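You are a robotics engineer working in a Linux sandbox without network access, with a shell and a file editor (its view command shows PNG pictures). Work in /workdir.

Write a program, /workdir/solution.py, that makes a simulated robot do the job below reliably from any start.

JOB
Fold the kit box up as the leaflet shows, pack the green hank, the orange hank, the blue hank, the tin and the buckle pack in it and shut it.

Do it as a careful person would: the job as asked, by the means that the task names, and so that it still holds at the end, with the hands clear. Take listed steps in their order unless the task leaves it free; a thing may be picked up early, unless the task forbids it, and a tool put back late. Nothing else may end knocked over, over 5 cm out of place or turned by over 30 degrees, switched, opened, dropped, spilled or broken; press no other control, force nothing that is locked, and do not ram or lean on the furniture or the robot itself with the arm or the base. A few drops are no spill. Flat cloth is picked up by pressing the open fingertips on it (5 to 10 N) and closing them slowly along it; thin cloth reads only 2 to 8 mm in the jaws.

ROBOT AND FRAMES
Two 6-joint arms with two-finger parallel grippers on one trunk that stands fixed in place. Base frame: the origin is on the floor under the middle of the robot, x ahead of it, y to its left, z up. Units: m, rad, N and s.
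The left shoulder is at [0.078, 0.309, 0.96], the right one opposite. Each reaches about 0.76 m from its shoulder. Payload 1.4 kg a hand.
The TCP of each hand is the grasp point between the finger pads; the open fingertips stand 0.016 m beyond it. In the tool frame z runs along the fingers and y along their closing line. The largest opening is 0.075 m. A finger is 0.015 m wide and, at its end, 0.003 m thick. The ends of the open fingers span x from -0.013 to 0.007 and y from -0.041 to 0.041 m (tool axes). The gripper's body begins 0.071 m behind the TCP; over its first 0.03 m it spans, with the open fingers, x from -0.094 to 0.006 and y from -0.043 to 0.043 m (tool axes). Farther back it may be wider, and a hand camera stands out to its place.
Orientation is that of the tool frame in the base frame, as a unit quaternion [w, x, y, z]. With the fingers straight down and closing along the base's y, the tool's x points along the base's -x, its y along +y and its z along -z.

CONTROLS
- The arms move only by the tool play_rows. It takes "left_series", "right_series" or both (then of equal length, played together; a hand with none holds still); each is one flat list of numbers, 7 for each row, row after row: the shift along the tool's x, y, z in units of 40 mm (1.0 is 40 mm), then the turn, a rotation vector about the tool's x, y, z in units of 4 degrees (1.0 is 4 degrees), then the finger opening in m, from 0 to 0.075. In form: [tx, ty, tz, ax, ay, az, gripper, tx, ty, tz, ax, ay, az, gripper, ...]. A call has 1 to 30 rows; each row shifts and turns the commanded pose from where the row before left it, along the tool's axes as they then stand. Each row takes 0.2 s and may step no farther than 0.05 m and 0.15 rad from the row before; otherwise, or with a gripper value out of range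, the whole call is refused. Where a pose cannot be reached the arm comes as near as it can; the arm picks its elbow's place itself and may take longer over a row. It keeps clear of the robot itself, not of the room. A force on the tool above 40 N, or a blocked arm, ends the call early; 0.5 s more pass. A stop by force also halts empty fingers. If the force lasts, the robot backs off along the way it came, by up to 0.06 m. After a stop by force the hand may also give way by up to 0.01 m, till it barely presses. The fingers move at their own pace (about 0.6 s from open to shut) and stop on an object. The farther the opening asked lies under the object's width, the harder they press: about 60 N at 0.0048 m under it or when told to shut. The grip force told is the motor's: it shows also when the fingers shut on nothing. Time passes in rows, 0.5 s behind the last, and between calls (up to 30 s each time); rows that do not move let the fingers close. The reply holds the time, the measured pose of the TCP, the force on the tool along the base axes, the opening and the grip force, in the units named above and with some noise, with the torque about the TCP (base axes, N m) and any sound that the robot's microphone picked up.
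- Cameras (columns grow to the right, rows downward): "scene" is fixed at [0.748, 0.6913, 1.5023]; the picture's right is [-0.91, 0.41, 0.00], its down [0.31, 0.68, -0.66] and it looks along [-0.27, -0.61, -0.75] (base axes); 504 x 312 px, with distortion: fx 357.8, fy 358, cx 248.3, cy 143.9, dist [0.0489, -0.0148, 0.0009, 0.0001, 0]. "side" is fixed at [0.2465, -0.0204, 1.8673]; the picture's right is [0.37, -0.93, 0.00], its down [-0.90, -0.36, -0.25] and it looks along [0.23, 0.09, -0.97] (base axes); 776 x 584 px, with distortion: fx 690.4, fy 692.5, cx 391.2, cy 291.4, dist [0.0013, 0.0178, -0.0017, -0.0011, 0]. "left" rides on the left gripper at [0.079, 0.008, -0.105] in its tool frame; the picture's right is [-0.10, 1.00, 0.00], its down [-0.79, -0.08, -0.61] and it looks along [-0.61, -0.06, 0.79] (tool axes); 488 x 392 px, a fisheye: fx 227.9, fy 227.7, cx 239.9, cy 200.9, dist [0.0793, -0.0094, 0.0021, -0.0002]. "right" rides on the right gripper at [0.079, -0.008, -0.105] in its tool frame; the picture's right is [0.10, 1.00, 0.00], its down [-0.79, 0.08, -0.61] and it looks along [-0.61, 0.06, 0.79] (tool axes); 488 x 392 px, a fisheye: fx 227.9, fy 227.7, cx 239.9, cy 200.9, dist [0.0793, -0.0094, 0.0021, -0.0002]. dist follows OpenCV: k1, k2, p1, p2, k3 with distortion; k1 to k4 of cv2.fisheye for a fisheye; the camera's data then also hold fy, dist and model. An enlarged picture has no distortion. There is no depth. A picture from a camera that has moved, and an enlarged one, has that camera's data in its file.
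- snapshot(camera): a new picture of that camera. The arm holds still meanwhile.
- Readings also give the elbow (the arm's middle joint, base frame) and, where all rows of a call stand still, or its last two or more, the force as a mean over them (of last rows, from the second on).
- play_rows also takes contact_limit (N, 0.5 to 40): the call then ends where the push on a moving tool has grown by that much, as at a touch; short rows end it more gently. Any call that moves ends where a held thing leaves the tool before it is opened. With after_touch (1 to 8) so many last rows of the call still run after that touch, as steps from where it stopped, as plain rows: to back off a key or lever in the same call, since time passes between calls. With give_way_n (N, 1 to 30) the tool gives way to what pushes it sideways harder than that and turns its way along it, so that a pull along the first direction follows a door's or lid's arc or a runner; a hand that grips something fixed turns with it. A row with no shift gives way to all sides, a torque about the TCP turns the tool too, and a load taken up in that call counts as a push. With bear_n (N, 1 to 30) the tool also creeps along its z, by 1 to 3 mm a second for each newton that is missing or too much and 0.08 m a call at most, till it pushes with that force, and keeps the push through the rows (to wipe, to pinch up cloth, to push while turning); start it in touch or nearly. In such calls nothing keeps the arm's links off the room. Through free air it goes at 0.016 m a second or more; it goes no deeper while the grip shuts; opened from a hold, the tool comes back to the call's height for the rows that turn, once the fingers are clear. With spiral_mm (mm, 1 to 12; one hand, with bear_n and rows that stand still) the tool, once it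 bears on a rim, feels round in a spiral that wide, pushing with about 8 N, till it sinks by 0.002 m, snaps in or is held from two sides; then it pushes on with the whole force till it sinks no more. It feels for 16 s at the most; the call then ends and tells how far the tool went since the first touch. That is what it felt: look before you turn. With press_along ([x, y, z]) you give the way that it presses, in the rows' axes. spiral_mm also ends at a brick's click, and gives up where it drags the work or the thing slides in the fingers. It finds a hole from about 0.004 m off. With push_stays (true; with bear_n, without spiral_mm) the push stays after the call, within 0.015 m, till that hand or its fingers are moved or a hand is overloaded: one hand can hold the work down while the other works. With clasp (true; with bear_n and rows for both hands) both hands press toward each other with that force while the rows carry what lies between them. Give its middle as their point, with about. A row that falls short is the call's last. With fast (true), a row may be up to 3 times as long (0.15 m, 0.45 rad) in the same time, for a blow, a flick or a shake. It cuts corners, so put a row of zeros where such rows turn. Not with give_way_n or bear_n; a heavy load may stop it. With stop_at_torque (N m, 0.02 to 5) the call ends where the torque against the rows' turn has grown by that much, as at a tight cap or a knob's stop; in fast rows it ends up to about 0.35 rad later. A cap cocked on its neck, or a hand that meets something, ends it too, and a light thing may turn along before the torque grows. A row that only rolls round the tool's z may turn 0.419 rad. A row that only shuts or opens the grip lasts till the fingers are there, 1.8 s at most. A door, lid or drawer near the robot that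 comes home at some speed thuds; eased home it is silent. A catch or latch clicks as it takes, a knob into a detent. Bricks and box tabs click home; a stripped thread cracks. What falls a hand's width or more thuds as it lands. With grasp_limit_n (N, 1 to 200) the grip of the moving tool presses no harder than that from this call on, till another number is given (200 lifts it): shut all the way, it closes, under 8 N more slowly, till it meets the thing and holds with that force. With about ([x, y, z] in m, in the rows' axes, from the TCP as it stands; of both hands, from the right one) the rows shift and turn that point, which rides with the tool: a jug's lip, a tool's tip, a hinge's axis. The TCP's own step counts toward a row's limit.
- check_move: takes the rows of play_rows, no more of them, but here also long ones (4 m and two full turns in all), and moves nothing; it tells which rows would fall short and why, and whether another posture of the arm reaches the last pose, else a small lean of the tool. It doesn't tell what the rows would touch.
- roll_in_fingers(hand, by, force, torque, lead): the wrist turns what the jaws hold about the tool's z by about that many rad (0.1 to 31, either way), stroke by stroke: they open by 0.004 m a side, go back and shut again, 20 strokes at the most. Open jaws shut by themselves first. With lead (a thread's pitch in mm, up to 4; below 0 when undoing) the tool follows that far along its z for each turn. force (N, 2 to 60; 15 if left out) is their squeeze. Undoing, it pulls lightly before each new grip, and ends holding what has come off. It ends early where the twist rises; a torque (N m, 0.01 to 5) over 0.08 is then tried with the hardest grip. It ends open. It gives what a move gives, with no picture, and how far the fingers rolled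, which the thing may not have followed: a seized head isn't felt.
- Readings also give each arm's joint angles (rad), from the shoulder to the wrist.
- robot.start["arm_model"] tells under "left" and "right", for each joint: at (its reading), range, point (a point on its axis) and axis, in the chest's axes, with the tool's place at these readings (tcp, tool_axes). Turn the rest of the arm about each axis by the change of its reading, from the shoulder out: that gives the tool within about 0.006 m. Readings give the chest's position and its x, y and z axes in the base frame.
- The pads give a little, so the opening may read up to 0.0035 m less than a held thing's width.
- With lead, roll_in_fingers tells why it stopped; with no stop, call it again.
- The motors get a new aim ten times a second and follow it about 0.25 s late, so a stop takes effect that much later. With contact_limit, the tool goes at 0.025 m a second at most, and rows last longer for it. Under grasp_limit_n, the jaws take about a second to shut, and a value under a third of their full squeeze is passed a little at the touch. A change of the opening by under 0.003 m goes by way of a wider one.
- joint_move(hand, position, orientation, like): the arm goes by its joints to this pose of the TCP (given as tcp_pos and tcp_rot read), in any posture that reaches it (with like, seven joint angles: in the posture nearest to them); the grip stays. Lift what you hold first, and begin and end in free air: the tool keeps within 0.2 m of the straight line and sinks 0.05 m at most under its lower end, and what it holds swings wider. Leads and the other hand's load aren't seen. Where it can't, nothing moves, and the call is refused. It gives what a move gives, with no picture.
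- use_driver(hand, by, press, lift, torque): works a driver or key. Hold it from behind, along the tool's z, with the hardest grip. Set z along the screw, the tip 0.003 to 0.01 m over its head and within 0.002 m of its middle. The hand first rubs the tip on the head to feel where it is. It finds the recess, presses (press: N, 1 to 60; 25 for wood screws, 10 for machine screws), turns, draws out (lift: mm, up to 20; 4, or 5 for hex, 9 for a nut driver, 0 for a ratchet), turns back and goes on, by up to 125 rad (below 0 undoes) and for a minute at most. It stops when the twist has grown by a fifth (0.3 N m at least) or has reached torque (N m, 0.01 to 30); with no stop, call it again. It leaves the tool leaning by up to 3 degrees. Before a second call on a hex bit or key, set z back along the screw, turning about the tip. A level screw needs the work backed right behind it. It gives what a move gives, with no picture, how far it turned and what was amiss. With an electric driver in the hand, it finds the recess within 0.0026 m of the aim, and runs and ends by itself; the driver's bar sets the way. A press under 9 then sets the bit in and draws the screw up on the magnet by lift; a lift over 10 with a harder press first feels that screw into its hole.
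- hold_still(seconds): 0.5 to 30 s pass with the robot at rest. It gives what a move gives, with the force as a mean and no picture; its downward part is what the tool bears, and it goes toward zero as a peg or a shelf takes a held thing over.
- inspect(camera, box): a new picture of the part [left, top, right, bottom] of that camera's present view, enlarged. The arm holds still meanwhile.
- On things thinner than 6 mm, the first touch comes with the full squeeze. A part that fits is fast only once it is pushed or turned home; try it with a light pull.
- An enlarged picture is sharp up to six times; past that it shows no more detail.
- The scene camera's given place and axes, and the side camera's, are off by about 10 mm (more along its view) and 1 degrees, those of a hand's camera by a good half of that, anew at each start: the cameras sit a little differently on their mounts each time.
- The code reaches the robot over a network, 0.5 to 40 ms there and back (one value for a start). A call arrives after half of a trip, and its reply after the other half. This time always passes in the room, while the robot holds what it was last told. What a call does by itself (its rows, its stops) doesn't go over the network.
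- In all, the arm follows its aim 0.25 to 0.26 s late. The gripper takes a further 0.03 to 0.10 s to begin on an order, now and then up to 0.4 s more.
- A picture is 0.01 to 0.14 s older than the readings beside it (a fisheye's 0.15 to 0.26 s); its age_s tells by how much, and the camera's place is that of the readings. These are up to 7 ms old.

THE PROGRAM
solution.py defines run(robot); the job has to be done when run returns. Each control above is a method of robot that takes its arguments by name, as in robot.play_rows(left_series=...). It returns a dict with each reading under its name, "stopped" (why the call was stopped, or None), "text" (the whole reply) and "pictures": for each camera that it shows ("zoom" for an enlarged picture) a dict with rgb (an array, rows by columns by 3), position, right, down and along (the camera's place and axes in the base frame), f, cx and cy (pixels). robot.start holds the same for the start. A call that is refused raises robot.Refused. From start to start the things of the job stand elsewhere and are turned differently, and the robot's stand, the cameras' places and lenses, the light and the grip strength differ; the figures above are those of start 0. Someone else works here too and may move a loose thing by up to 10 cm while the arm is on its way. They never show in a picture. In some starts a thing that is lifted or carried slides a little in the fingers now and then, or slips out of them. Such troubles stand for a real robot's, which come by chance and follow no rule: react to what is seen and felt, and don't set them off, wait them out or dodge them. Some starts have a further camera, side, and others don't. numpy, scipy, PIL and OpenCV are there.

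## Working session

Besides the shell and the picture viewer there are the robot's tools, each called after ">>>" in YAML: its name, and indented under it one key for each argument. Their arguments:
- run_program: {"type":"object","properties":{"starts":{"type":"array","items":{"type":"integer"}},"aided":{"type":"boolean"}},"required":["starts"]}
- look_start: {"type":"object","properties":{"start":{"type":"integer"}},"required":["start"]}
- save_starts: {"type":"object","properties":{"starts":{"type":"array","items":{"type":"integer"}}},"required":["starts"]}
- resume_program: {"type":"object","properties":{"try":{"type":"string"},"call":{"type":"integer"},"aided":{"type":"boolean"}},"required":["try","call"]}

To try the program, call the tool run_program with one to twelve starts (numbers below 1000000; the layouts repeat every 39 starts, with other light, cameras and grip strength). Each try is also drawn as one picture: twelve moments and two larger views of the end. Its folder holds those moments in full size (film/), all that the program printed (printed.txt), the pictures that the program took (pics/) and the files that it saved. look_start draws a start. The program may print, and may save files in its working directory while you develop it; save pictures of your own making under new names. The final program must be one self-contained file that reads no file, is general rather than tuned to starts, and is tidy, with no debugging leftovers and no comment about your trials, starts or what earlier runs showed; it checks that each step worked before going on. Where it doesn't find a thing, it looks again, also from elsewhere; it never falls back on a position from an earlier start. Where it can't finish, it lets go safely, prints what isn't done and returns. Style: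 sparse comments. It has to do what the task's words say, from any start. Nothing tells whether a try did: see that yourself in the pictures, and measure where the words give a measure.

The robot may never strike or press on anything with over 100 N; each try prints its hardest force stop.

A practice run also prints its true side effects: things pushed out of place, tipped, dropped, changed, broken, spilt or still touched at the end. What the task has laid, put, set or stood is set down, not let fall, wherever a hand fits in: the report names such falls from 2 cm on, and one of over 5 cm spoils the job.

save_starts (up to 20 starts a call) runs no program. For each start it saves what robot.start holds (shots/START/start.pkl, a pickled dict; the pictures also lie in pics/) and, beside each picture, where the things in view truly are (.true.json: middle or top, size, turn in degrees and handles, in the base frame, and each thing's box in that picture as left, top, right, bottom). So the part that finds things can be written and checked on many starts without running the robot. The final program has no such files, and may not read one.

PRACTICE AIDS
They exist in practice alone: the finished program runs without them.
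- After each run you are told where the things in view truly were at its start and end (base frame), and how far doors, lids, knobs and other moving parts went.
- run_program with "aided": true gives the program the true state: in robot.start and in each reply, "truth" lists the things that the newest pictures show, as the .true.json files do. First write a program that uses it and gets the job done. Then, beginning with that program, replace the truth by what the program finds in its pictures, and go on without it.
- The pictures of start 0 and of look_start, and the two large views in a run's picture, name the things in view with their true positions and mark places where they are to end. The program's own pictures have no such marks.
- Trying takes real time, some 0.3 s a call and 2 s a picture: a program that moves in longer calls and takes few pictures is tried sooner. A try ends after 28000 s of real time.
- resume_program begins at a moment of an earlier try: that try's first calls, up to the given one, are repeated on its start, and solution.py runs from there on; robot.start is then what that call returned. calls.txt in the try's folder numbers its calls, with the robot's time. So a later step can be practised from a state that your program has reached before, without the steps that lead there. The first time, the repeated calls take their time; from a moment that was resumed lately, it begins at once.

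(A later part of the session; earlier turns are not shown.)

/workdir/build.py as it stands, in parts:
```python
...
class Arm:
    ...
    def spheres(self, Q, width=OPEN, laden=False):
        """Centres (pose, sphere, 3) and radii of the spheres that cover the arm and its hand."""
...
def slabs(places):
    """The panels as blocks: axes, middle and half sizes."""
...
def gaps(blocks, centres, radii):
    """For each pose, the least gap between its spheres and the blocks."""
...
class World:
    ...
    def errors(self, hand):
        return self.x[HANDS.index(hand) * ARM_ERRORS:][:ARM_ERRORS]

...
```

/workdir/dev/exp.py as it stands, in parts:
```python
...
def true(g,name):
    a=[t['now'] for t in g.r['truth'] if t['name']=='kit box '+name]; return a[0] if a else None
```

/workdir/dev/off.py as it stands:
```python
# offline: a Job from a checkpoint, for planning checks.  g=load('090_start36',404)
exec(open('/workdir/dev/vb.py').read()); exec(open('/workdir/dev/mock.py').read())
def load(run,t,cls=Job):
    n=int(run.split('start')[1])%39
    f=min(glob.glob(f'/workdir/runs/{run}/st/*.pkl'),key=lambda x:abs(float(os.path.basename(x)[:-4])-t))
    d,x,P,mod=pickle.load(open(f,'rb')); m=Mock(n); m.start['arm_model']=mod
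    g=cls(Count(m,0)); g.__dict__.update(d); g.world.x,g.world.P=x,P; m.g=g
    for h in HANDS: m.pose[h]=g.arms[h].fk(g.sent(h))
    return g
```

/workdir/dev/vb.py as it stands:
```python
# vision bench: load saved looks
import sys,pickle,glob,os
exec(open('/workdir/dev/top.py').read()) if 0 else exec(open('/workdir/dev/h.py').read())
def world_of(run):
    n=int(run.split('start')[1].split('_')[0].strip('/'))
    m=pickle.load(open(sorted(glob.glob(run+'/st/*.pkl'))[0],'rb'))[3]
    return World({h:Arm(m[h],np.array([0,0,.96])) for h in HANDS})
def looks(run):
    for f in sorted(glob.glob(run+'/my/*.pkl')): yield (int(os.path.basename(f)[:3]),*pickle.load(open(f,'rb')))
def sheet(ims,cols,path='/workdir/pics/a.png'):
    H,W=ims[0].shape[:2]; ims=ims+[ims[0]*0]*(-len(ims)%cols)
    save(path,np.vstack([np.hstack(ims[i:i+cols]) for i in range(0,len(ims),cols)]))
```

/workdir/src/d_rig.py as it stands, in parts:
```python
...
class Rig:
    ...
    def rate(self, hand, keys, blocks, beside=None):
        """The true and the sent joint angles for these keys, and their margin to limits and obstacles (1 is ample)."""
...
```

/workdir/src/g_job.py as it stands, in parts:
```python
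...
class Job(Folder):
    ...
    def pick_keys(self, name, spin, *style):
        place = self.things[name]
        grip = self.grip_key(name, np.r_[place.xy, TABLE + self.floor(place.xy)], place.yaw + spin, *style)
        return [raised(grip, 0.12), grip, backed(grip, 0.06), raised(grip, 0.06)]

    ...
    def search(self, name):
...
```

```bash
cd /workdir; sed -n '294,335p' runs/103_start159/calls.txt; grep -il refus runs/103*/calls.txt; awk '$1>=450 && $1<=490' runs/103_start159/arrivals.txt
```

```text
294 443.8 s check_move
295 445.2 s play_rows
296 445.2 s snapshot
297 445.3 s check_move
298 449.1 s play_rows
299 450.4 s play_rows
300 453.2 s play_rows
301 457.6 s play_rows
302 458.3 s joint_move
303 460.9 s play_rows
304 461.6 s joint_move
305 461.6 s snapshot
306 464.3 s check_move
307 464.4 s check_move
308 464.4 s check_move
309 464.4 s check_move
310 464.5 s check_move
311 464.5 s check_move
312 464.5 s check_move
313 464.6 s check_move
314 464.6 s check_move
315 464.6 s check_move
316 466.0 s play_rows
317 466.0 s check_move
318 468.5 s play_rows
319 468.6 s check_move
320 468.6 s check_move
321 468.6 s check_move
322 468.7 s check_move
323 468.7 s check_move
324 468.8 s check_move
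325 471.2 s check_move
326 474.6 s play_rows
327 474.6 s snapshot
328 474.7 s check_move
329 477.5 s play_rows
330 477.5 s snapshot
331 479.1 s play_rows
332 482.5 s play_rows
333 483.2 s joint_move
334 485.8 s play_rows
335 486.5 s joint_move
474.6 1 0.9003 0.8097 1.2854 0.7784 1.3923 -1.7242 0.005 0.014 -0.009 -0.006 -0.008 -0.008 0.9046 0.8104 1.2852 0.7795 1.3902 -1.7276
474.6 0 0.3078 1.1377 0.7759 0.9229 1.6298 -0.2192 0.005 0.014 -0.009 -0.006 0.008 -0.008 0.3137 1.1401 0.7873 0.9094 1.632 -0.2181
```

```bash
cd /workdir; python3 dev/cl.py 103_start161/ 565 630 'spot|table' | cut -c1-260;  python3 dev/cl.py 103_start161/ 735 790 'spot|table' | cut -c1-260
```

```text
/workdir/runs/103_start161/
569 over 93 L tip -56 286 31 miss 1 5 -0 F -2 5 -2 w 0.0 g 39 R tip -4 159 2 miss 3 2 1 F -0 -0 20 w 0.0 g 42 {flap=101} @395,-0.047,-1,0
 look 102 left 0.98 {flap=58 Lw=108} [401 -41 0]
571 after L tip -56 342 57 miss 1 -2 1 F -0 0 -2 w 0.0 g 39 {flap=57} @395,-0.047,-1,0
571 KEEP flap L tip -56 342 57 miss 1 -2 1 F -0 0 -2 w 0.0 g 39 R tip -4 159 2 miss 3 1 1 F 2 -0 21 w 0.0 g 42 {} @395,-0.047,-1,0
keep KEEP flap t 571.0 call 371
 look 104 right 0.59 {Lw=113} [399 -41 0]
raise left (-1, 1, -25)
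589 up L tip -98 157 140 miss 7 -39 5 F -3 8 -8 w 2.3 g 31 R tip -2 -23 16 miss 2 1 -13 F -3 -4 27 w 0.0 g 42 {Lw=92 lid=42} @396,-0.05,-1,14
WHY ['', 'stopped in row 5 (right hand): the force on the tool passed its limit at 40 N ']
stopped 
590 stop L tip -95 193 94 miss 0 0 0 F -0 0 1 w 40.3 g 0 R tip -6 -21 4 miss 0 0 -0 F 4 1 2 w 0.0 g 0 {} @397,-0.05,-2,0
 look 106 left 0.64 {B=8 lid=2} [405 -46 0]
detour ['left']
TROUBLE raise the lid the robot is in its own way
 look 107 right 0.68 {} [404 -47 0]
 look 108 left 0.83 {B=2 lid=10} [404 -48 0]
raise left (-1, 1, -10)
617 up L tip -103 158 153 miss 12 -40 -9 F -4 11 -5 w 2.2 g 36 R tip 42 -28 18 miss 3 7 -15 F -4 -3 28 w 0.1 g 43 {lid=36} @399,-0.059,0,18
WHY ['', 'stopped in row 5 (right hand): the force on the tool passed its limit at 40 N ']
stopped 
619 stop L tip -97 198 95 miss -0 -0 -0 F -3 3 -0 w 40.6 g 0 R tip 41 -22 8 miss -0 0 0 F 1 0 0 w 0.1 g 0 {} @403,-0.055,-1,0
 look 109 left 0.56 {B=24 lid=-10 flap=55 Rw=130} [412 -39 1]
626 KEEP raised L tip -97 225 86 miss 0 -0 0 F 2 -2 -1 w 60.1 g 0 R tip 37 -49 92 miss -1 0 1 F -2 -0 -1 w 20.2 g 0 {lid=13} @407,-0.056,-1,0
keep KEEP raised t 626.4 call 405
pack green hank right 0.14 (0, 1, 0, 0, 0, 0) 0.1 ((-64, 4), 90, 1, np.int64(0), 0)
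/workdir/runs/103_start161/
736 KEEP buckle pack L tip 55 34 112 miss -0 -2 2 F 6 -5 -1 w 47.5 g 0 R tip -67 -276 216 miss -4 1 -1 F 3 0 0 w 52.0 g 0 {} @402,-0.049,-1,0
keep KEEP buckle pack t 735.6 call 481
 look 121 left 0.61 {lid=-15 Rw=110} [405 -45 1]
in tray green hank [-56.  7. 13.] [14.482 46.643]
in tray orange hank [-28.  0. 13.] [18.318 47.612]
in tray blue hank [ 6. 4. 13.] [15.94 47.047]
in tray buckle pack [56. 41. 12.] [26.185 18.269]
in tray tin [ 56. -27. 12.] [20.5 20.5]
738 KEEP packed L tip -10 2 143 miss -0 -1 1 F -6 6 -4 w 75.3 g 0 R tip -70 -275 216 miss -4 1 -1 F 2 1 -0 w 52.0 g 0 {} @402,-0.049,-1,0
keep KEEP packed t 738.3 call 485
lid right 0.14 0 0.22 0
 look 123 left 0.67 {} [404 -45 1]
 look 124 right 0.53 {} [404 -44 1]
747 hold L tip -2 362 96 miss 3 -3 3 F 0 -0 2 w 0.0 g 43 R tip -2 -81 53 miss 2 1 4 F 0 -3 19 w 0.2 g 40 {} @402,-0.049,-1,0
753 pushed L tip -3 38 87 miss 3 6 7 F -1 -1 2 w 0.0 g 43 R tip -2 -81 53 miss 2 1 4 F 0 -4 18 w 0.2 g 40 {} @402,-0.049,-1,0
756 opened [0.041 0.089 0.111 0.056] L tip -1 76 72 miss 1 4 5 F 3 -3 0 w 74.4 g 0 R tip -2 -81 53 miss 2 1 4 F 1 -3 19 w 0.2 g 40 {lid=38} @402,-0.049,-1,0
760 lower 164 [0.03 0.069 0.088 0.032] L tip -4 59 50 miss 4 -4 14 F -1 0 1 w 65.8 g 0 R tip 1 -139 104 miss -1 -1 1 F 1 0 -2 w 0.2 g 40 {} @402,-0.049,-1,0
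 look 125 right 0.43 {B=89 lid=75} [404 -44 1]
TROUBLE shut the lid the box is not as expected
 look 126 right 0.32 {} [404 -44 1]
 look 127 right 0.55 {} [404 -44 1]
GAVE UP the box was not found again
780 end L tip -66 365 215 miss -0 0 -0 F 3 -1 2 w 74.6 g 0 R tip -71 -275 218 miss -2 1 -3 F 4 0 3 w 74.9 g 0 {Lw=81} @402,-0.049,-1,0
```

```bash
cd /workdir; grep -ho "hardest at [0-9]* N" runs/*/log.txt | sort | uniq -c; grep -ho "passed its limit at [0-9]* N" runs/*/log.txt | sort | uniq -c; for f in runs/09[4-9]*/log.txt runs/10*/log.txt; do grep -B3 "WHY.*passed its limit" $f | grep -v look | cut -c1-110 | tr '\n' '|' | sed "s/WHY \[[^s]*stopped in//g; s/the force on the tool passed its limit at//g; s/| miss[^|]*//g"; [ -n "$(grep 'WHY.*passed its limit' $f)" ] && echo " <- $f"; done
```

```text
   1522 hardest at 40 N
      1 hardest at 41 N
     98 passed its limit at 40 N
      2 passed its limit at 41 N
  stroke left side flip 1 lean -20 tilt 34 along 0 pin 15.0 shut 11.3|83 gripped L tip -117 -0 -4 | F -3 2 22 | w 69.5 g 13 {'wall top': 7, 'inner wall': 36} [(0.405,|WHY ['stops so far: 1, the hardest at 40 N', 'stopped in row 16 (left hand): the force on the tool passed its |--|  stroke right side flip -1 lean 0 tilt 34 along 0 pin 15.0 shut 11.3|144 gripped L tip 127 1 -1 | F 6 0 24 | w 70.5 g 15 stops so far: 1, the hardest at 40 N {'wall|145 eased L tip 126 1 -1 | F 2 1 23 | w 63.4 g 14 stops so far: 1, the hardest at 40 N {'wall t|WHY ['stops so far: 2, the hardest at 40 N', 'stopped in row 8 (left hand): the force on the tool passed its l| <- runs/096_start13/log.txt
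  stroke right side flip -1 lean 20 tilt 34 along -1 pin 15.0 shut 11.3|97 gripped R tip 119 -58 -2 | F 4 0 22 | w 68.6 g 10 {'front wall': 1, 'wall top': 7, 'inner wall|WHY ['stops so far: 1, the hardest at 40 N', 'stopped in row 13 (right hand): the force on the tool passed its|--|  stroke left side flip 1 lean 0 tilt 34 along 0 pin 15.0 shut 11.3|180 gripped R tip -121 -3 -1 | F -4 -2 22 | w 67.0 g 17 stops so far: 1, the hardest at 40 N {'wa|WHY ['stops so far: 2, the hardest at 40 N', 'stopped in row 10 (right hand): the force on the tool passed its| <- runs/096_start8/log.txt
WHY ['the right forearm leant on something, up to 38 N', 'hardest press of base, trunk or arm so far: 35 N', '| <- runs/097_start1/log.txt
700 in 156 144.9 L tip -2 52 60 | F -5 8 3 | w 66.4 g 1 R tip 0 -64 87 | F 0 -6 3|703 down 169 145.6 L tip -2 49 54 | F -3 8 3 | w 66.3 g 1 R tip -0 -65 55 | F 2 -4 |705 tucked 171 L tip -2 51 55 | F -4 4 9 | w 66.3 g 1 R tip -1 -77 58 | F 1 0 -2 ||WHY ['stops so far: 1, the hardest at 40 N', 'stopped in row 3 (left hand): the force on the tool passed its l| <- runs/101_start117/log.txt
  stroke right side flip -1 lean 20 tilt 34 along 0 pin 15.0 shut 11.3|179 gripped L tip 124 -5 -2 | F 6 -1 24 | w 66.5 g 16 stops so far: 1 {'wall top': 7, 'inner wal|WHY ['stops so far: 2, the hardest at 40 N', 'stopped in row 9 (left hand): the force on the tool passed its l| <- runs/101_start149/log.txt
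  stroke right wing flip -1 lean 0 tilt 34 along 0 pin 23.3 shut 17.5|449 gripped L tip 104 229 -6 | F 6 -1 20 | w 69.9 g 15 {'right lid wing': 8, 'right back ear': 9|450 eased L tip 107 230 -4 | F 1 0 20 | w 69.9 g 14 {'right lid wing': 8, 'right back ear': 96, |WHY ['stops so far: 1, the hardest at 40 N', 'stopped in row 12 (left hand): the force on the tool passed its |--|overfold right wing 168 left 0.84 0 [ 0.259 -0.    -0.966] 1|WHY ['stops so far: 2, the hardest at 40 N', 'stopped in row 5 (left hand): the force on the tool passed its l| <- runs/103_start159/log.txt
  stroke left wing flip -1 lean 0 tilt 34 along 0 pin 23.0 shut 17.3|413 gripped L tip -111 230 -0 | F -4 -2 23 | w 64.7 g 13 {'left back ear': 96, 'left side': 89, |WHY ['stops so far: 1, the hardest at 40 N', 'stopped in row 9 (left hand): the force on the tool passed its l| <- runs/103_start160/log.txt
  stroke left side flip 1 lean 0 tilt 34 along -1 pin 15.0 shut 11.3|197 gripped R tip -122 -58 -1 | F -5 -2 24 | w 66.6 g 16 {'wall top': 4, 'inner wall': 31, 'right|WHY ['stops so far: 1, the hardest at 40 N', 'stopped in row 10 (right hand): the force on the tool passed its|--|raise left (-1, 1, -25)|589 up L tip -98 157 140 | F -3 8 -8 | w 2.3 g 31 R tip -2 -23 16 | F -3 -4 27 ||WHY ['stops so far: 2, the hardest at 40 N', 'stopped in row 5 (right hand): the force on the tool passed its |--|raise left (-1, 1, -10)|617 up L tip -103 158 153 | F -4 11 -5 | w 2.2 g 36 R tip 42 -28 18 | F -4 -3 |WHY ['stops so far: 3, the hardest at 40 N', 'stopped in row 5 (right hand): the force on the tool passed its | <- runs/103_start161/log.txt
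  stroke left side flip 1 lean 0 tilt 41 along 0 pin 15.2 shut 11.3|240 gripped R tip -123 -1 -1 | F -2 0 24 | w 65.3 g 15 {'left side': 7, 'wall top': 4, 'inner wal|WHY ['stops so far: 1, the hardest at 40 N', 'stopped in row 8 (right hand): the force on the tool passed its | <- runs/103_start180/log.txt
  stroke right side flip 1 lean -20 tilt 34 along 0 pin 15.2 shut 11.4|126 gripped L tip 118 1 -1 | F 2 -1 22 | w 67.1 g 12 head pan, tilt: [0.257, 1.11] {'right side'|WHY ['head pan, tilt: [0.257, 1.11]', 'stops so far: 1, the hardest at 40 N', 'stopped in row 12 (left hand): | <- runs/103_start193/log.txt
```

```bash
cd /workdir; for s in 161 159 165; do echo == $s; python3 - $s <<'EOF'
import sys,re,ast
last=None
for l in open(f'/workdir/runs/103_start{sys.argv[1]}/log.txt'):
    m=re.search(r"(\{'.*\}) \[\(",l)
    if m and l.split()[0].isdigit():
        d=ast.literal_eval(m[1]); v=(d.get('left back ear'),d.get('right back ear'))
        if v!=last and int(l.split()[0])>300: print(l[:70].strip(),v)
        last=v
EOF
done; python3 dev/cl.py 103_start161/ 400 470 'spot|table' | cut -c1-200
```

```text
== 161
315 ear R tip 97 -37 21 | miss 2 1 1 | F -2 -2 2 | w 10.5 g 23 stops s (-35, -41)
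317 ear left R tip 92 -92 82 | miss -1 -1 0 | F 7 3 -1 | w 43.8 g 0 st (-35, None)
332 twist L tip -83 89 34 | miss -3 -1 0 | F -4 7 1 | w 41.7 g 0 stops (76, None)
335 ear left L tip -97 98 72 | miss -1 -3 1 | F 0 -1 -2 | w 54.4 g 0 s (38, None)
347 ear L tip -99 33 23 | miss 0 3 -1 | F -0 1 2 | w 10.3 g 20 stops s (172, None)
349 ear left L tip -93 95 78 | miss 0 -1 -0 | F -1 -1 -2 | w 43.7 g 0 (95, None)
358 twist L tip 86 76 43 | miss -5 2 -5 | F 6 -1 -1 | w 36.8 g 1 stops (None, 91)
361 ear left L tip 92 110 67 | miss -0 1 1 | F 2 -0 -2 | w 45.6 g 0 st (None, 45)
378 ear L tip 97 38 18 | miss 2 -1 4 | F -1 1 1 | w 12.6 g 11 stops so (None, 172)
382 ear left L tip 90 94 112 | miss -0 -1 5 | F -1 -1 -3 | w 43.6 g 0 (None, 96)
396 pinched L tip -50 18 0 | miss 5 -3 3 | F -2 3 22 | w 0.0 g 42 R ti (95, 96)
439 gripped L tip -112 227 -1 | miss 4 -0 2 | F -3 -2 23 | w 66.5 g 15 (39, 96)
534 gripped L tip -4 302 -2 | miss 4 -3 4 | F 4 1 24 | w 65.9 g 12 sto (40, 95)
589 up L tip -98 157 140 | miss 7 -39 5 | F -3 8 -8 | w 2.3 g 31 R tip (None, None)
590 stop L tip -95 193 94 | miss 0 0 0 | F -0 0 1 | w 40.3 g 0 R tip - (40, None)
617 up L tip -103 158 153 | miss 12 -40 -9 | F -4 11 -5 | w 2.2 g 36 R (40, 95)
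626 KEEP raised L tip -97 225 86 | miss 0 -0 0 | F 2 -2 -1 | w 60.1 g (None, None)
640 carried R tip -65 15 93 | miss 2 -1 1 | F -3 -4 -1 | w 27.4 g 22 s (40, 95)
658 grip R tip 279 -158 14 | miss -2 1 0 | F -9 0 3 | w 32.0 g 21 stop (None, None)
662 carried R tip -23 4 90 | miss 3 -1 4 | F -0 -2 0 | w 32.0 g 21 sto (40, 95)
668 down R tip -19 13 22 | miss -7 -9 -18 | F -3 -3 14 | w 31.2 g 18 s (None, 95)
670 KEEP orange hank L tip -61 372 218 | miss -0 -1 -4 | F 0 1 -2 | w (40, 95)
679 grip L tip 103 551 3 | miss 1 -0 -1 | F -1 -1 3 | w 27.4 g 21 stop (None, None)
686 carried L tip 13 1 92 | miss 2 -1 2 | F -2 3 0 | w 27.5 g 20 stops (None, 95)
702 grip R tip 154 -249 1 | miss 1 -1 1 | F -7 1 2 | w 39.8 g 20 stops (None, None)
707 carried R tip 55 -32 94 | miss 1 2 -0 | F 0 -1 2 | w 39.8 g 20 sto (None, 95)
723 grip L tip -16 455 2 | miss 1 1 0 | F -2 0 2 | w 35.3 g 20 stops s (None, None)
729 carried L tip 54 33 93 | miss 1 -1 1 | F -5 6 -1 | w 35.3 g 21 sto (40, 95)
747 hold L tip -2 362 96 | miss 3 -3 3 | F 0 -0 2 | w 0.0 g 43 R tip - (None, None)
753 pushed L tip -3 38 87 | miss 3 6 7 | F -1 -1 2 | w 0.0 g 43 R tip (40, 95)
780 end L tip -66 365 215 | miss -0 0 -0 | F 3 -1 2 | w 74.6 g 0 R tip (40, None)
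== 159
301 ear left L tip 94 110 64 | miss -0 -1 3 | F 3 0 -2 | w 45.4 g 0 {' (None, 46)
318 ear L tip 100 37 23 | miss -1 -1 -1 | F 2 -1 2 | w 18.6 g 13 {'rig (None, 172)
320 ear left L tip 91 96 82 | miss 0 -2 3 | F -0 1 -2 | w 43.9 g 0 {'w (None, 97)
335 pinched L tip 42 16 -1 | miss 3 -2 4 | F 1 -1 20 | w 0.0 g 36 R ti (95, 96)
382 slid L tip -71 -12 32 | miss 1 -2 1 | F -4 6 0 | w 2.1 g 50 {'left (75, 95)
398 after L tip -118 225 83 | miss 1 1 -0 | F -2 2 -1 | w 74.8 g 0 {'l (76, 94)
437 gripped L tip 108 230 -5 | miss 0 -3 6 | F 4 1 20 | w 69.8 g 14 {' (76, 96)
568 up L tip -100 159 143 | miss 6 -42 2 | F -3 10 -5 | w 1.9 g 50 R t (None, None)
603 ear L tip -98 34 23 | miss -1 2 -1 | F -1 3 1 | w 13.0 g 12 stops (172, 96)
605 stop L tip -93 95 55 | miss 0 -0 -0 | F -0 -1 -2 | w 44.3 g 0 R ti (100, 96)
642 up L tip -97 145 142 | miss 6 -28 3 | F -3 7 -5 | w 2.0 g 50 R tip (None, None)
644 KEEP raised L tip -92 202 146 | miss 1 0 -0 | F -0 -0 -2 | w 40.0 (None, 96)
657 grip R tip -33 -295 -0 | miss 2 -2 2 | F 1 -1 2 | w 27.6 g 20 stop (None, None)
663 carried R tip -66 6 93 | miss 2 -2 1 | F -1 -2 -0 | w 27.6 g 20 st (100, 96)
680 grip R tip 72 -381 5 | miss 2 -0 2 | F -4 1 2 | w 30.3 g 19 stops (None, None)
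686 carried R tip -23 4 93 | miss 1 -0 1 | F -4 -3 -0 | w 30.1 g 18 st (100, 96)
701 grip L tip 57 446 1 | miss 3 -0 1 | F 0 -1 3 | w 27.3 g 19 stops s (None, None)
708 carried L tip 11 7 93 | miss 2 1 1 | F -4 3 -1 | w 27.4 g 18 stops (100, 96)
723 grip R tip 174 -274 2 | miss 0 0 -0 | F 0 0 2 | w 40.3 g 19 stops (None, None)
728 carried R tip 57 -34 92 | miss 1 2 2 | F -2 -0 1 | w 40.3 g 19 sto (None, 96)
749 carried L tip 52 31 93 | miss 2 -1 1 | F -2 1 1 | w 35.5 g 19 stop (100, 96)
756 KEEP buckle pack L tip 54 34 111 | miss 1 -2 3 | F -0 -0 -2 | w 47 (100, 94)
765 hold L tip 1 343 107 | miss -1 -2 2 | F 0 -0 1 | w 0.0 g 34 R tip (None, None)
773 opened [0.038 0.096 0.108 0.061] L tip -0 73 78 | miss 0 6 -1 | F (100, None)
777 lower 155 [0.029 0.079 0.087 0.04 ] L tip -3 58 60 | miss 3 -3 5 | (100, 97)
781 in 158 145.4 L tip -3 51 60 | miss 3 4 4 | F -3 7 1 | w 66.5 g 1 R (100, 96)
784 down 169 145.8 L tip -4 48 53 | miss 4 5 4 | F -4 7 3 | w 66.7 g 1 (100, None)
786 tucked 176 L tip -3 54 50 | miss 3 -2 3 | F -3 4 7 | w 66.7 g 0 R (90, None)
788 pressed 184.4 L tip -4 55 44 | miss 4 -4 5 | F -3 3 11 | w 66.9 g (90, 90)
796 done L tip -77 404 215 | miss 2 -2 -1 | F 5 1 2 | w 66.4 g 0 R tip (None, None)
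== 165
309 ear L tip 102 38 22 | miss -3 -1 -0 | F -2 2 1 | w 19.3 g 14 {'rig (None, 172)
311 ear left L tip 92 95 85 | miss -1 -2 0 | F -0 0 -1 | w 44.3 g 0 {' (None, 96)
325 pinched L tip -52 21 1 | miss 8 -6 2 | F -1 1 21 | w 0.2 g 40 R ti (96, 96)
355 press 28 R tip -37 -81 15 | miss -5 3 3 | F 3 0 28 | w 9.3 g 23 {' (95, 96)
381 slid R tip 242 -27 35 | miss 3 -0 -2 | F -1 -2 2 | w 2.2 g 52 {'ri (76, 96)
383 placed R tip 105 -17 86 | miss -1 1 -2 | F 0 0 -2 | w 40.0 g 0 {'r (None, 96)
390 gripped L tip -109 249 -0 | miss 1 0 2 | F -5 0 25 | w 65.8 g 14 { (76, 96)
494 gripped L tip -1 302 -2 | miss 1 -3 3 | F 2 0 26 | w 67.7 g 13 {'l (77, 96)
513 after L tip -55 314 81 | miss 1 -4 2 | F -0 -0 -2 | w 75.1 g 0 {'l (77, 95)
549 up L tip -100 162 143 | miss 6 -45 1 | F -2 9 -4 | w 2.0 g 52 R ti (None, None)
569 KEEP raised L tip -92 207 146 | miss -0 0 1 | F -0 -1 -3 | w 40.2 (None, 95)
581 grip R tip 119 -377 5 | miss 2 3 3 | F -6 1 2 | w 30.1 g 20 {'lid (None, None)
586 carried R tip -66 2 92 | miss 3 1 2 | F 0 -1 2 | w 30.0 g 20 {'lef (87, 95)
602 grip R tip -33 -401 -0 | miss 3 -0 2 | F -0 -0 1 | w 27.4 g 21 {'l (None, None)
608 carried R tip -28 5 93 | miss 3 -1 1 | F -4 -4 -1 | w 27.4 g 21 {' (87, 95)
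647 grip R tip 205 -249 3 | miss 1 1 -1 | F -0 -1 2 | w 0.0 g 5 {'lid (None, None)
710 carried L tip 13 6 90 | miss -1 -2 4 | F 0 0 1 | w 29.7 g 20 {'wal (87, 95)
726 grip R tip 218 -156 3 | miss 1 1 -1 | F -7 0 4 | w 40.1 g 19 {'rig (None, None)
731 carried R tip 56 -35 94 | miss 1 3 -0 | F 0 -0 2 | w 40.1 g 19 {'w (None, 95)
1024 end L tip -58 383 216 | miss 2 -2 -2 | F 4 1 2 | w 74.6 g 0 R tip (None, None)
/workdir/runs/103_start161/
400 lift L tip -50 18 0 miss 5 -3 3 F -2 3 23 w 0.0 g 44 R tip -4 -80 87 miss 4 1 4 F -6 -6 -1 w 2.7 g 34 {I=10 T=2 F=86} @41,-0.024,-1,0
 look 74 right 0.61 {F=42 T=5 I=24} [414 -18 0]
403 lifted R tip 1 -147 116 miss -1 -2 2 F -0 1 -2 w 50.4 g 0 {I=26 T=5 F=42} @41,-0.024,-1,0
403 KEEP lifted L tip -51 18 0 miss 5 -3 3 F -2 2 21 w 0.0 g 43 R tip 1 -147 116 miss -1 -2 2 F -0 1 -2 w 50.4 g 0 {} @41,-0.024,-1,0
keep KEEP lifted t 403.2 call 272
 look 77 right 0.69 {} [413 -17 1]
roll right (-66, 1, 0, 55) 2.61
417 roll R tip -67 -66 30 miss 1 -1 5 F -3 -5 8 w 35.5 g 2 {Lfe=94 I=112 T=18 F=91} @41,-0.024,-1,0
420 pinch R tip -66 -79 22 miss -0 1 2 F -3 -1 4 w 8.2 g 52 {Lfe=90 I=123 T=56 Ls=88} @41,-0.024,-1,0
425 press 28 R tip -69 -84 19 miss 3 6 -1 F -5 -2 32 w 8.9 g 15 {I=115 T=64} @412,-0.025,0,0
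428 open R tip -70 -85 18 miss 4 7 -0 F -4 -2 30 w 17.7 g 0 heard: click, click {I=91 T=88} @412,-0.025,0,0
decide [(2.73)]
 look 78 right 0.81 {F=90 T=89 I=89 Ls=91 Lfe=89 Rfe=89} [416 -21 1]
433 rolled R tip 6 -109 124 miss 3 3 -0 F -2 0 3 w 74.9 g 0 {Rfe=90} @412,-0.025,0,0
433 KEEP tray L tip -6 49 1 miss 5 -1 2 F 0 1 20 w 0.0 g 43 R tip 6 -109 124 miss 3 3 -0 F -2 0 3 w 74.9 g 0 {} @412,-0.025,0,0
keep KEEP tray t 432.7 call 290
 stroke left wing flip -1 lean 0 tilt 34 along 0 pin 23.0 shut 17.3
439 gripped L tip -112 227 -1 miss 4 -0 2 F -3 -2 23 w 66.5 g 15 {Lbe=39} @396,-0.02,0,0
 look 81 left 0.83 {Lw=22} [399 -17 1]
445 after L tip -109 227 83 miss 1 3 0 F -0 1 -1 w 75.0 g 0 {Lw=20} @396,-0.021,0,0
overfold left wing 168 left 1.25 1 [-0.259 0.  -0.966] 1
463 over 172 L tip -64 252 6 miss -1 -3 6 F -2 -1 7 w 0.0 g 42 R tip 21 159 1 miss -0 1 2 F 2 -0 21 w 0.0 g 42 {Lw=172} @396,-0.021,-1,0
 look 84 left 0.83 {Lw=97} [399 -16 -0]
466 after L tip -132 246 81 miss -1 1 -0 F 1 1 -2 w 0.0 g 42 {Lw=101} @396,-0.021,-1,0
466 KEEP left wing L tip -132 246 81 miss -1 1 -0 F 1 1 -2 w 0.0 g 42 R tip 17 160 1 miss -0 1 2 F 2 0 21 w 0.0 g 42 {} @396,-0.021,-1,0
keep KEEP left wing t 466.0 call 309
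 look 86 left 0.86 {Lw=99} [398 -18 0]
 stroke right wing flip -1 lean 0 tilt 34 along 0 pin 23.0 shut 17.3
```

```bash
cd /workdir; python3 dev/cl.py 103_start159/ 366 392 'spot|table' | cut -c1-200; python3 dev/cl.py 103_start165/ 355 392 'spot|table' | cut -c1-200; for s in 160 163 180 189 193; do grep -A6 "keep KEEP tray" runs/103_start$s/log.txt >/dev/null; python3 - $s <<'EOF'
import sys,re,ast
L=open(f'/workdir/runs/103_start{sys.argv[1]}/log.txt').read().split('\n'); k=[i for i,l in enumerate(L) if l.startswith('keep KEEP tray')][0]
out=[]
for l in L[k-1:k+12]:
    m=re.search(r"(\{'.*\}) (\[\(.*)",l)
    if m: d=ast.literal_eval(m[1]); out.append((l[:14],d.get('left back ear'),d.get('right back ear'),m[2]))
print(sys.argv[1],out[:2])
EOF
done
```

```text
/workdir/runs/103_start159/
367 open R tip -62 -83 19 miss 7 5 -1 F -1 0 28 w 18.0 g 0 heard: click, click {I=91 T=88 Ls=89} @421,-0.048,-1,0
decide [(2.76)]
 look 69 right 0.86 {F=89 T=93 I=96 Ls=90 Lfe=89 Rfe=89} [411 -49 -1]
372 rolled R tip 10 -109 123 miss 1 1 1 F 1 0 1 w 75.1 g 0 {Rfe=90} @421,-0.048,-1,0
372 KEEP tray L tip -5 49 -1 miss 5 -4 4 F 0 0 20 w 0.0 g 36 R tip 10 -109 123 miss 1 1 1 F 1 0 1 w 75.1 g 0 {} @421,-0.048,-1,0
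keep KEEP tray t 372.1 call 248
 look 71 left 0.87 {T=89 I=90} [381 -47 0]
slide left 0.1995283263926491 ('left side', 0, 1, 0) [ 0.41 -0.06 0. ]
382 slid L tip -71 -12 32 miss 1 -2 1 F -4 6 0 w 2.1 g 50 {Lbe=75 Rbe=95} @42,-0.056,1,0
384 placed L tip -102 1 86 miss 0 -2 1 F -1 -1 -2 w 40.1 g 0 {} @42,-0.056,1,0
 stroke left wing flip -1 lean 0 tilt 34 along 0 pin 23.0 shut 17.3
391 gripped L tip -111 229 -2 miss 3 -2 4 F -4 -0 22 w 66.5 g 15 {} @419,-0.056,1,0
 look 75 left 0.91 {Lw=19} [412 -60 -1]
/workdir/runs/103_start165/
355 press 28 R tip -37 -81 15 miss -5 3 3 F 3 0 28 w 9.3 g 23 {} @418,-0.029,-2,0
358 open R tip -38 -82 15 miss -4 4 3 F 1 -1 29 w 17.7 g 0 heard: click, click {I=92 T=87} @418,-0.029,-2,0
decide [(2.83)]
 look 67 right 0.94 {F=90 T=89 I=89 Ls=90 Lfe=89 Rs=90 Rfe=89} [418 -31 357]
363 rolled R tip 4 -112 122 miss -1 4 2 F 1 1 2 w 75.2 g 0 {} @418,-0.029,-2,0
363 KEEP tray L tip -54 22 1 miss 3 -3 2 F -0 0 20 w 0.2 g 40 R tip 4 -112 122 miss -1 4 2 F 1 1 2 w 75.2 g 0 {} @418,-0.029,-2,0
keep KEEP tray t 363.2 call 243
 look 69 left 0.01 {} [418 -31 357]
TROUBLE raise the left wing the box is not as expected
slide right 0.6108781012617669 ('right side', 0, -1, 20) [ 0.41 -0.04  6.283]
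 look 71 right 0.53 {} [310 101 331]
381 slid R tip 242 -27 35 miss 3 -0 -2 F -1 -2 2 w 2.2 g 52 {Rs=90 Lbe=76} @41,-0.04,1,0
 look 72 right 0.61 {} [408 -42 360]
383 placed R tip 105 -17 86 miss -1 1 -2 F 0 0 -2 w 40.0 g 0 {} @41,-0.04,1,0
 stroke left wing flip -1 lean -20 tilt 34 along 1 pin 23.0 shut 17.3
390 gripped L tip -109 249 -0 miss 1 0 2 F -5 0 25 w 65.8 g 14 {} @409,-0.041,1,0
 look 74 left 0.87 {Lw=17} [410 -41 359]
160 [('406 KEEP tray ', 97, 94, '[(0.411, -0.035, 3.0, 0)]'), ('413 gripped L ', 96, 94, '[(0.399, -0.033, 2.0, 0)]')]
163 [('432 KEEP tray ', 96, 95, '[(0.423, 0.006, 4.0, 0)]'), ('439 gripped L ', 94, 95, '[(0.417, 0.006, 4.0, 0)]')]
180 [('444 KEEP tray ', 95, 96, '[(0.396, -0.052, 4.0, 0)]'), ('456 slid R tip', 94, 76, '[(0.389, -0.05, 2.0, 0)]')]
189 [('416 KEEP tray ', 96, 96, '[(0.4, -0.032, 3.0, 0)]'), ('423 gripped L ', 95, 77, '[(0.407, -0.021, 5.0, 0)]')]
193 [('427 KEEP tray ', 96, 95, '[(0.4, -0.003, 6.0, 0)]'), ('435 gripped L ', 94, 95, '[(0.395, -0.003, 6.0, 0)]')]
```

```bash
cd /workdir; python3 dev/cl.py 103_start160/ 684 730 'table' | cut -c1-200; grep -n "spot buckle" runs/103_start160/log.txt | head; python3 - <<'EOF'
import json,glob,numpy as np
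for n in range(39):
    T={}
    for f in glob.glob(f'/workdir/shots/{n}/pics/*.true.json')+glob.glob(f'/workdir/shots/{n}/*.true.json'):
        d=json.load(open(f))
        for t in (d if isinstance(d,list) else d.get('things',[])):
            if any(k in t['name'] for k in('hank','tin','buckle')): T[t['name']]=(t.get('centre') or t.get('middle'),t.get('yaw'))
    for k,(c,y) in T.items():
        r=min(np.hypot(c[0]-.078,c[1]-s*.309) for s in(1,-1))
        if r>.57 or r<.2: print(n,k,np.round(c[:2],3),y,'r %.3f'%r,'rel %.0f'%((y-np.degrees(np.arctan2(c[1]-np.sign(c[1])*.309,c[0]-.078))+90)%180-90))
EOF
```

```text
/workdir/runs/103_start160/
685 KEEP tin L tip -57 374 215 miss 1 -0 -1 F 3 -1 -0 w 39.5 g 0 R tip 55 -28 113 miss 1 -2 1 F 0 0 -2 w 52.2 g 0 {} @405,-0.047,6,0
keep KEEP tin t 685.2 call 442
pack buckle pack left 4.96 (0, -1, 40, 0, 0, -24) 0.68 ((55, 32), 180, -1, np.int64(40), 0)
spot buckle pack 0.94 [0.707 0.386] 150
700 grip L tip 323 420 18 miss -3 -0 -3 F -1 -1 1 w 0.0 g 0 {} @405,-0.047,6,0
pack buckle pack left 4.84 (0, -1, 40, 0, 0, -24) 0.79 ((55, 32), 180, -1, np.int64(40), 0)
spot buckle pack 0.88 [0.729 0.404] 141
TROUBLE pack the things no way to reach the buckle pack
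slide right 0.18240489786760045 ('left side', 0, -1, 0) [ 0.42 -0.04 0. ]
 look 115 right 0.78 {Lw=51} [414 -53 5]
slide right 0.014022314507614798 ('left side', 0, -1, 0) [ 0.42 -0.04 0. ]
 look 116 right 0.68 {Lw=44} [414 -53 5]
715 slid R tip -97 20 32 miss 3 2 1 F -2 -3 0 w 2.2 g 36 {} @41,-0.035,1,0
718 placed R tip -102 -1 88 miss 1 3 -0 F -1 0 -2 w 40.2 g 0 {} @41,-0.035,1,0
TROUBLE pack the things no way to reach the buckle pack
slide left 0.21493235468982702 ('left side', 0, 1, 0) [ 0.405 -0.04  0.  ]
727 slid L tip -117 3 31 miss 0 -2 2 F 3 -5 -2 w 1.9 g 37 {} @395,-0.033,1,0
729 placed L tip -102 2 86 miss 0 -2 2 F 0 1 -2 w 40.2 g 0 {} @395,-0.033,1,0
TROUBLE pack the things no way to reach the buckle pack
slide left 0.39017379738004326 ('left side', 35, 1, 0) [ 0.42 -0.04 -0.157]
5:spot buckle pack 0.86 [0.709 0.386] 159
301:spot buckle pack 0.94 [0.707 0.386] 150
304:spot buckle pack 0.88 [0.729 0.404] 141
4 buckle pack [0.694 0.391] 149.0 r 0.621 rel -39
5 orange hank [ 0.683 -0.222] -101.0 r 0.611 rel 71
18 green hank [ 0.657 -0.342] -140.0 r 0.580 rel 43
19 green hank [ 0.255 -0.312] -61.0 r 0.177 rel -60
23 blue hank [0.264 0.249] 22.0 r 0.195 rel 40
24 green hank [ 0.255 -0.397] -1.0 r 0.198 rel 25
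24 blue hank [0.271 0.329] -105.0 r 0.194 rel 69
26 blue hank [0.198 0.424] 52.0 r 0.166 rel 8
29 blue hank [0.683 0.364] -7.0 r 0.607 rel -12
33 blue hank [0.676 0.377] 72.0 r 0.602 rel 66
33 tin [ 0.689 -0.279] -105.0 r 0.612 rel 72
34 tin [ 0.667 -0.325] 50.0 r 0.589 rel 52
35 green hank [ 0.258 -0.269] 75.0 r 0.184 rel 62
37 orange hank [ 0.222 -0.251] -154.0 r 0.155 rel 4
38 orange hank [ 0.684 -0.328] 61.0 r 0.606 rel 63
38 buckle pack [0.689 0.313] 32.0 r 0.611 rel 32
```

```bash
cd /workdir; cat > /tmp/p1.py <<'EOF'
exec(open('/workdir/dev/off.py').read())
g=load('103_start160',685)
name='buckle pack'; print(g.things[name], g.leaflet)
places=g.world.places(); others=[b for n,b in g.loose.items() if n!=name]
blocks=[TABLE_TOP,*others,*slabs(places)]
arm=g.arms['left']; print(arm.points, arm.p, arm.limits, arm.q0)
for flip in (1,-1):
  for skew in (0,15,30,37):
    for pitch in (28,34,40,45):
      for roll in (0,-12):
        keys=g.pick_keys(name,0,flip,pitch,0,skew,roll)
        e=g.world.errors('left'); true,room=arm.ik([k.p-e[10:13] for k in keys],[k.R for k in keys])
        c,r=arm.spheres(true,keys[1].width)
        print(flip,skew,pitch,roll,'room',room.round(2),'gap',round(gaps(blocks,c[:,:-FINGERS-2],r[:-FINGERS-2]).min(),3),round(gaps(g.furniture,c,r).min(),3),round(g.rate('left',keys,blocks)[1],2),true[1].round(2))
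EOF
python3 /tmp/p1.py
```

```text
Place(score=np.float32(0.8605696), xy=array([0.709, 0.386]), yaw=np.int64(159)) [(array([[ 0.862, -0.309,  0.402],
       [ 0.28 ,  0.951,  0.131],
       [-0.423,  0.   ,  0.906]]), array([ 0.838, -0.059,  0.863]), array([0.02 , 0.205, 0.145]))]
[[0.06  0.3   0.919]
 [0.076 0.311 0.96 ]
 [0.165 0.373 1.201]
 [0.372 0.517 1.192]
 [0.405 0.54  1.119]
 [0.372 0.518 1.083]] [0.329 0.519 0.952] [[-2.583  3.019]
 [-1.536  2.059]
 [ 0.035  3.054]
 [-1.536  1.536]
 [ 0.035  3.107]
 [-2.059  2.059]] [-0.609  0.421  1.423  1.288  1.58  -0.604]Traceback (most recent call last):
  File "/tmp/p1.py", line 12, in <module>
    e=g.world.errors('left'); true,room=arm.ik([k.p-e[10:13] for k in keys],[k.R for k in keys])
                                        ~~~~~~^^^^^^^^^^^^^^^^^^^^^^^^^^^^^^^^^^^^^^^^^^^^^^^^^^
  File "/workdir/src/a_geometry.py", line 138, in ik
    back = turns(EZ, -swing)
  File "/workdir/src/a_geometry.py", line 71, in turns
    K, a = skew(axis), np.asarray(angles)[..., None, None]
           ~~~~^^^^^^
TypeError: 'int' object is not callable
```

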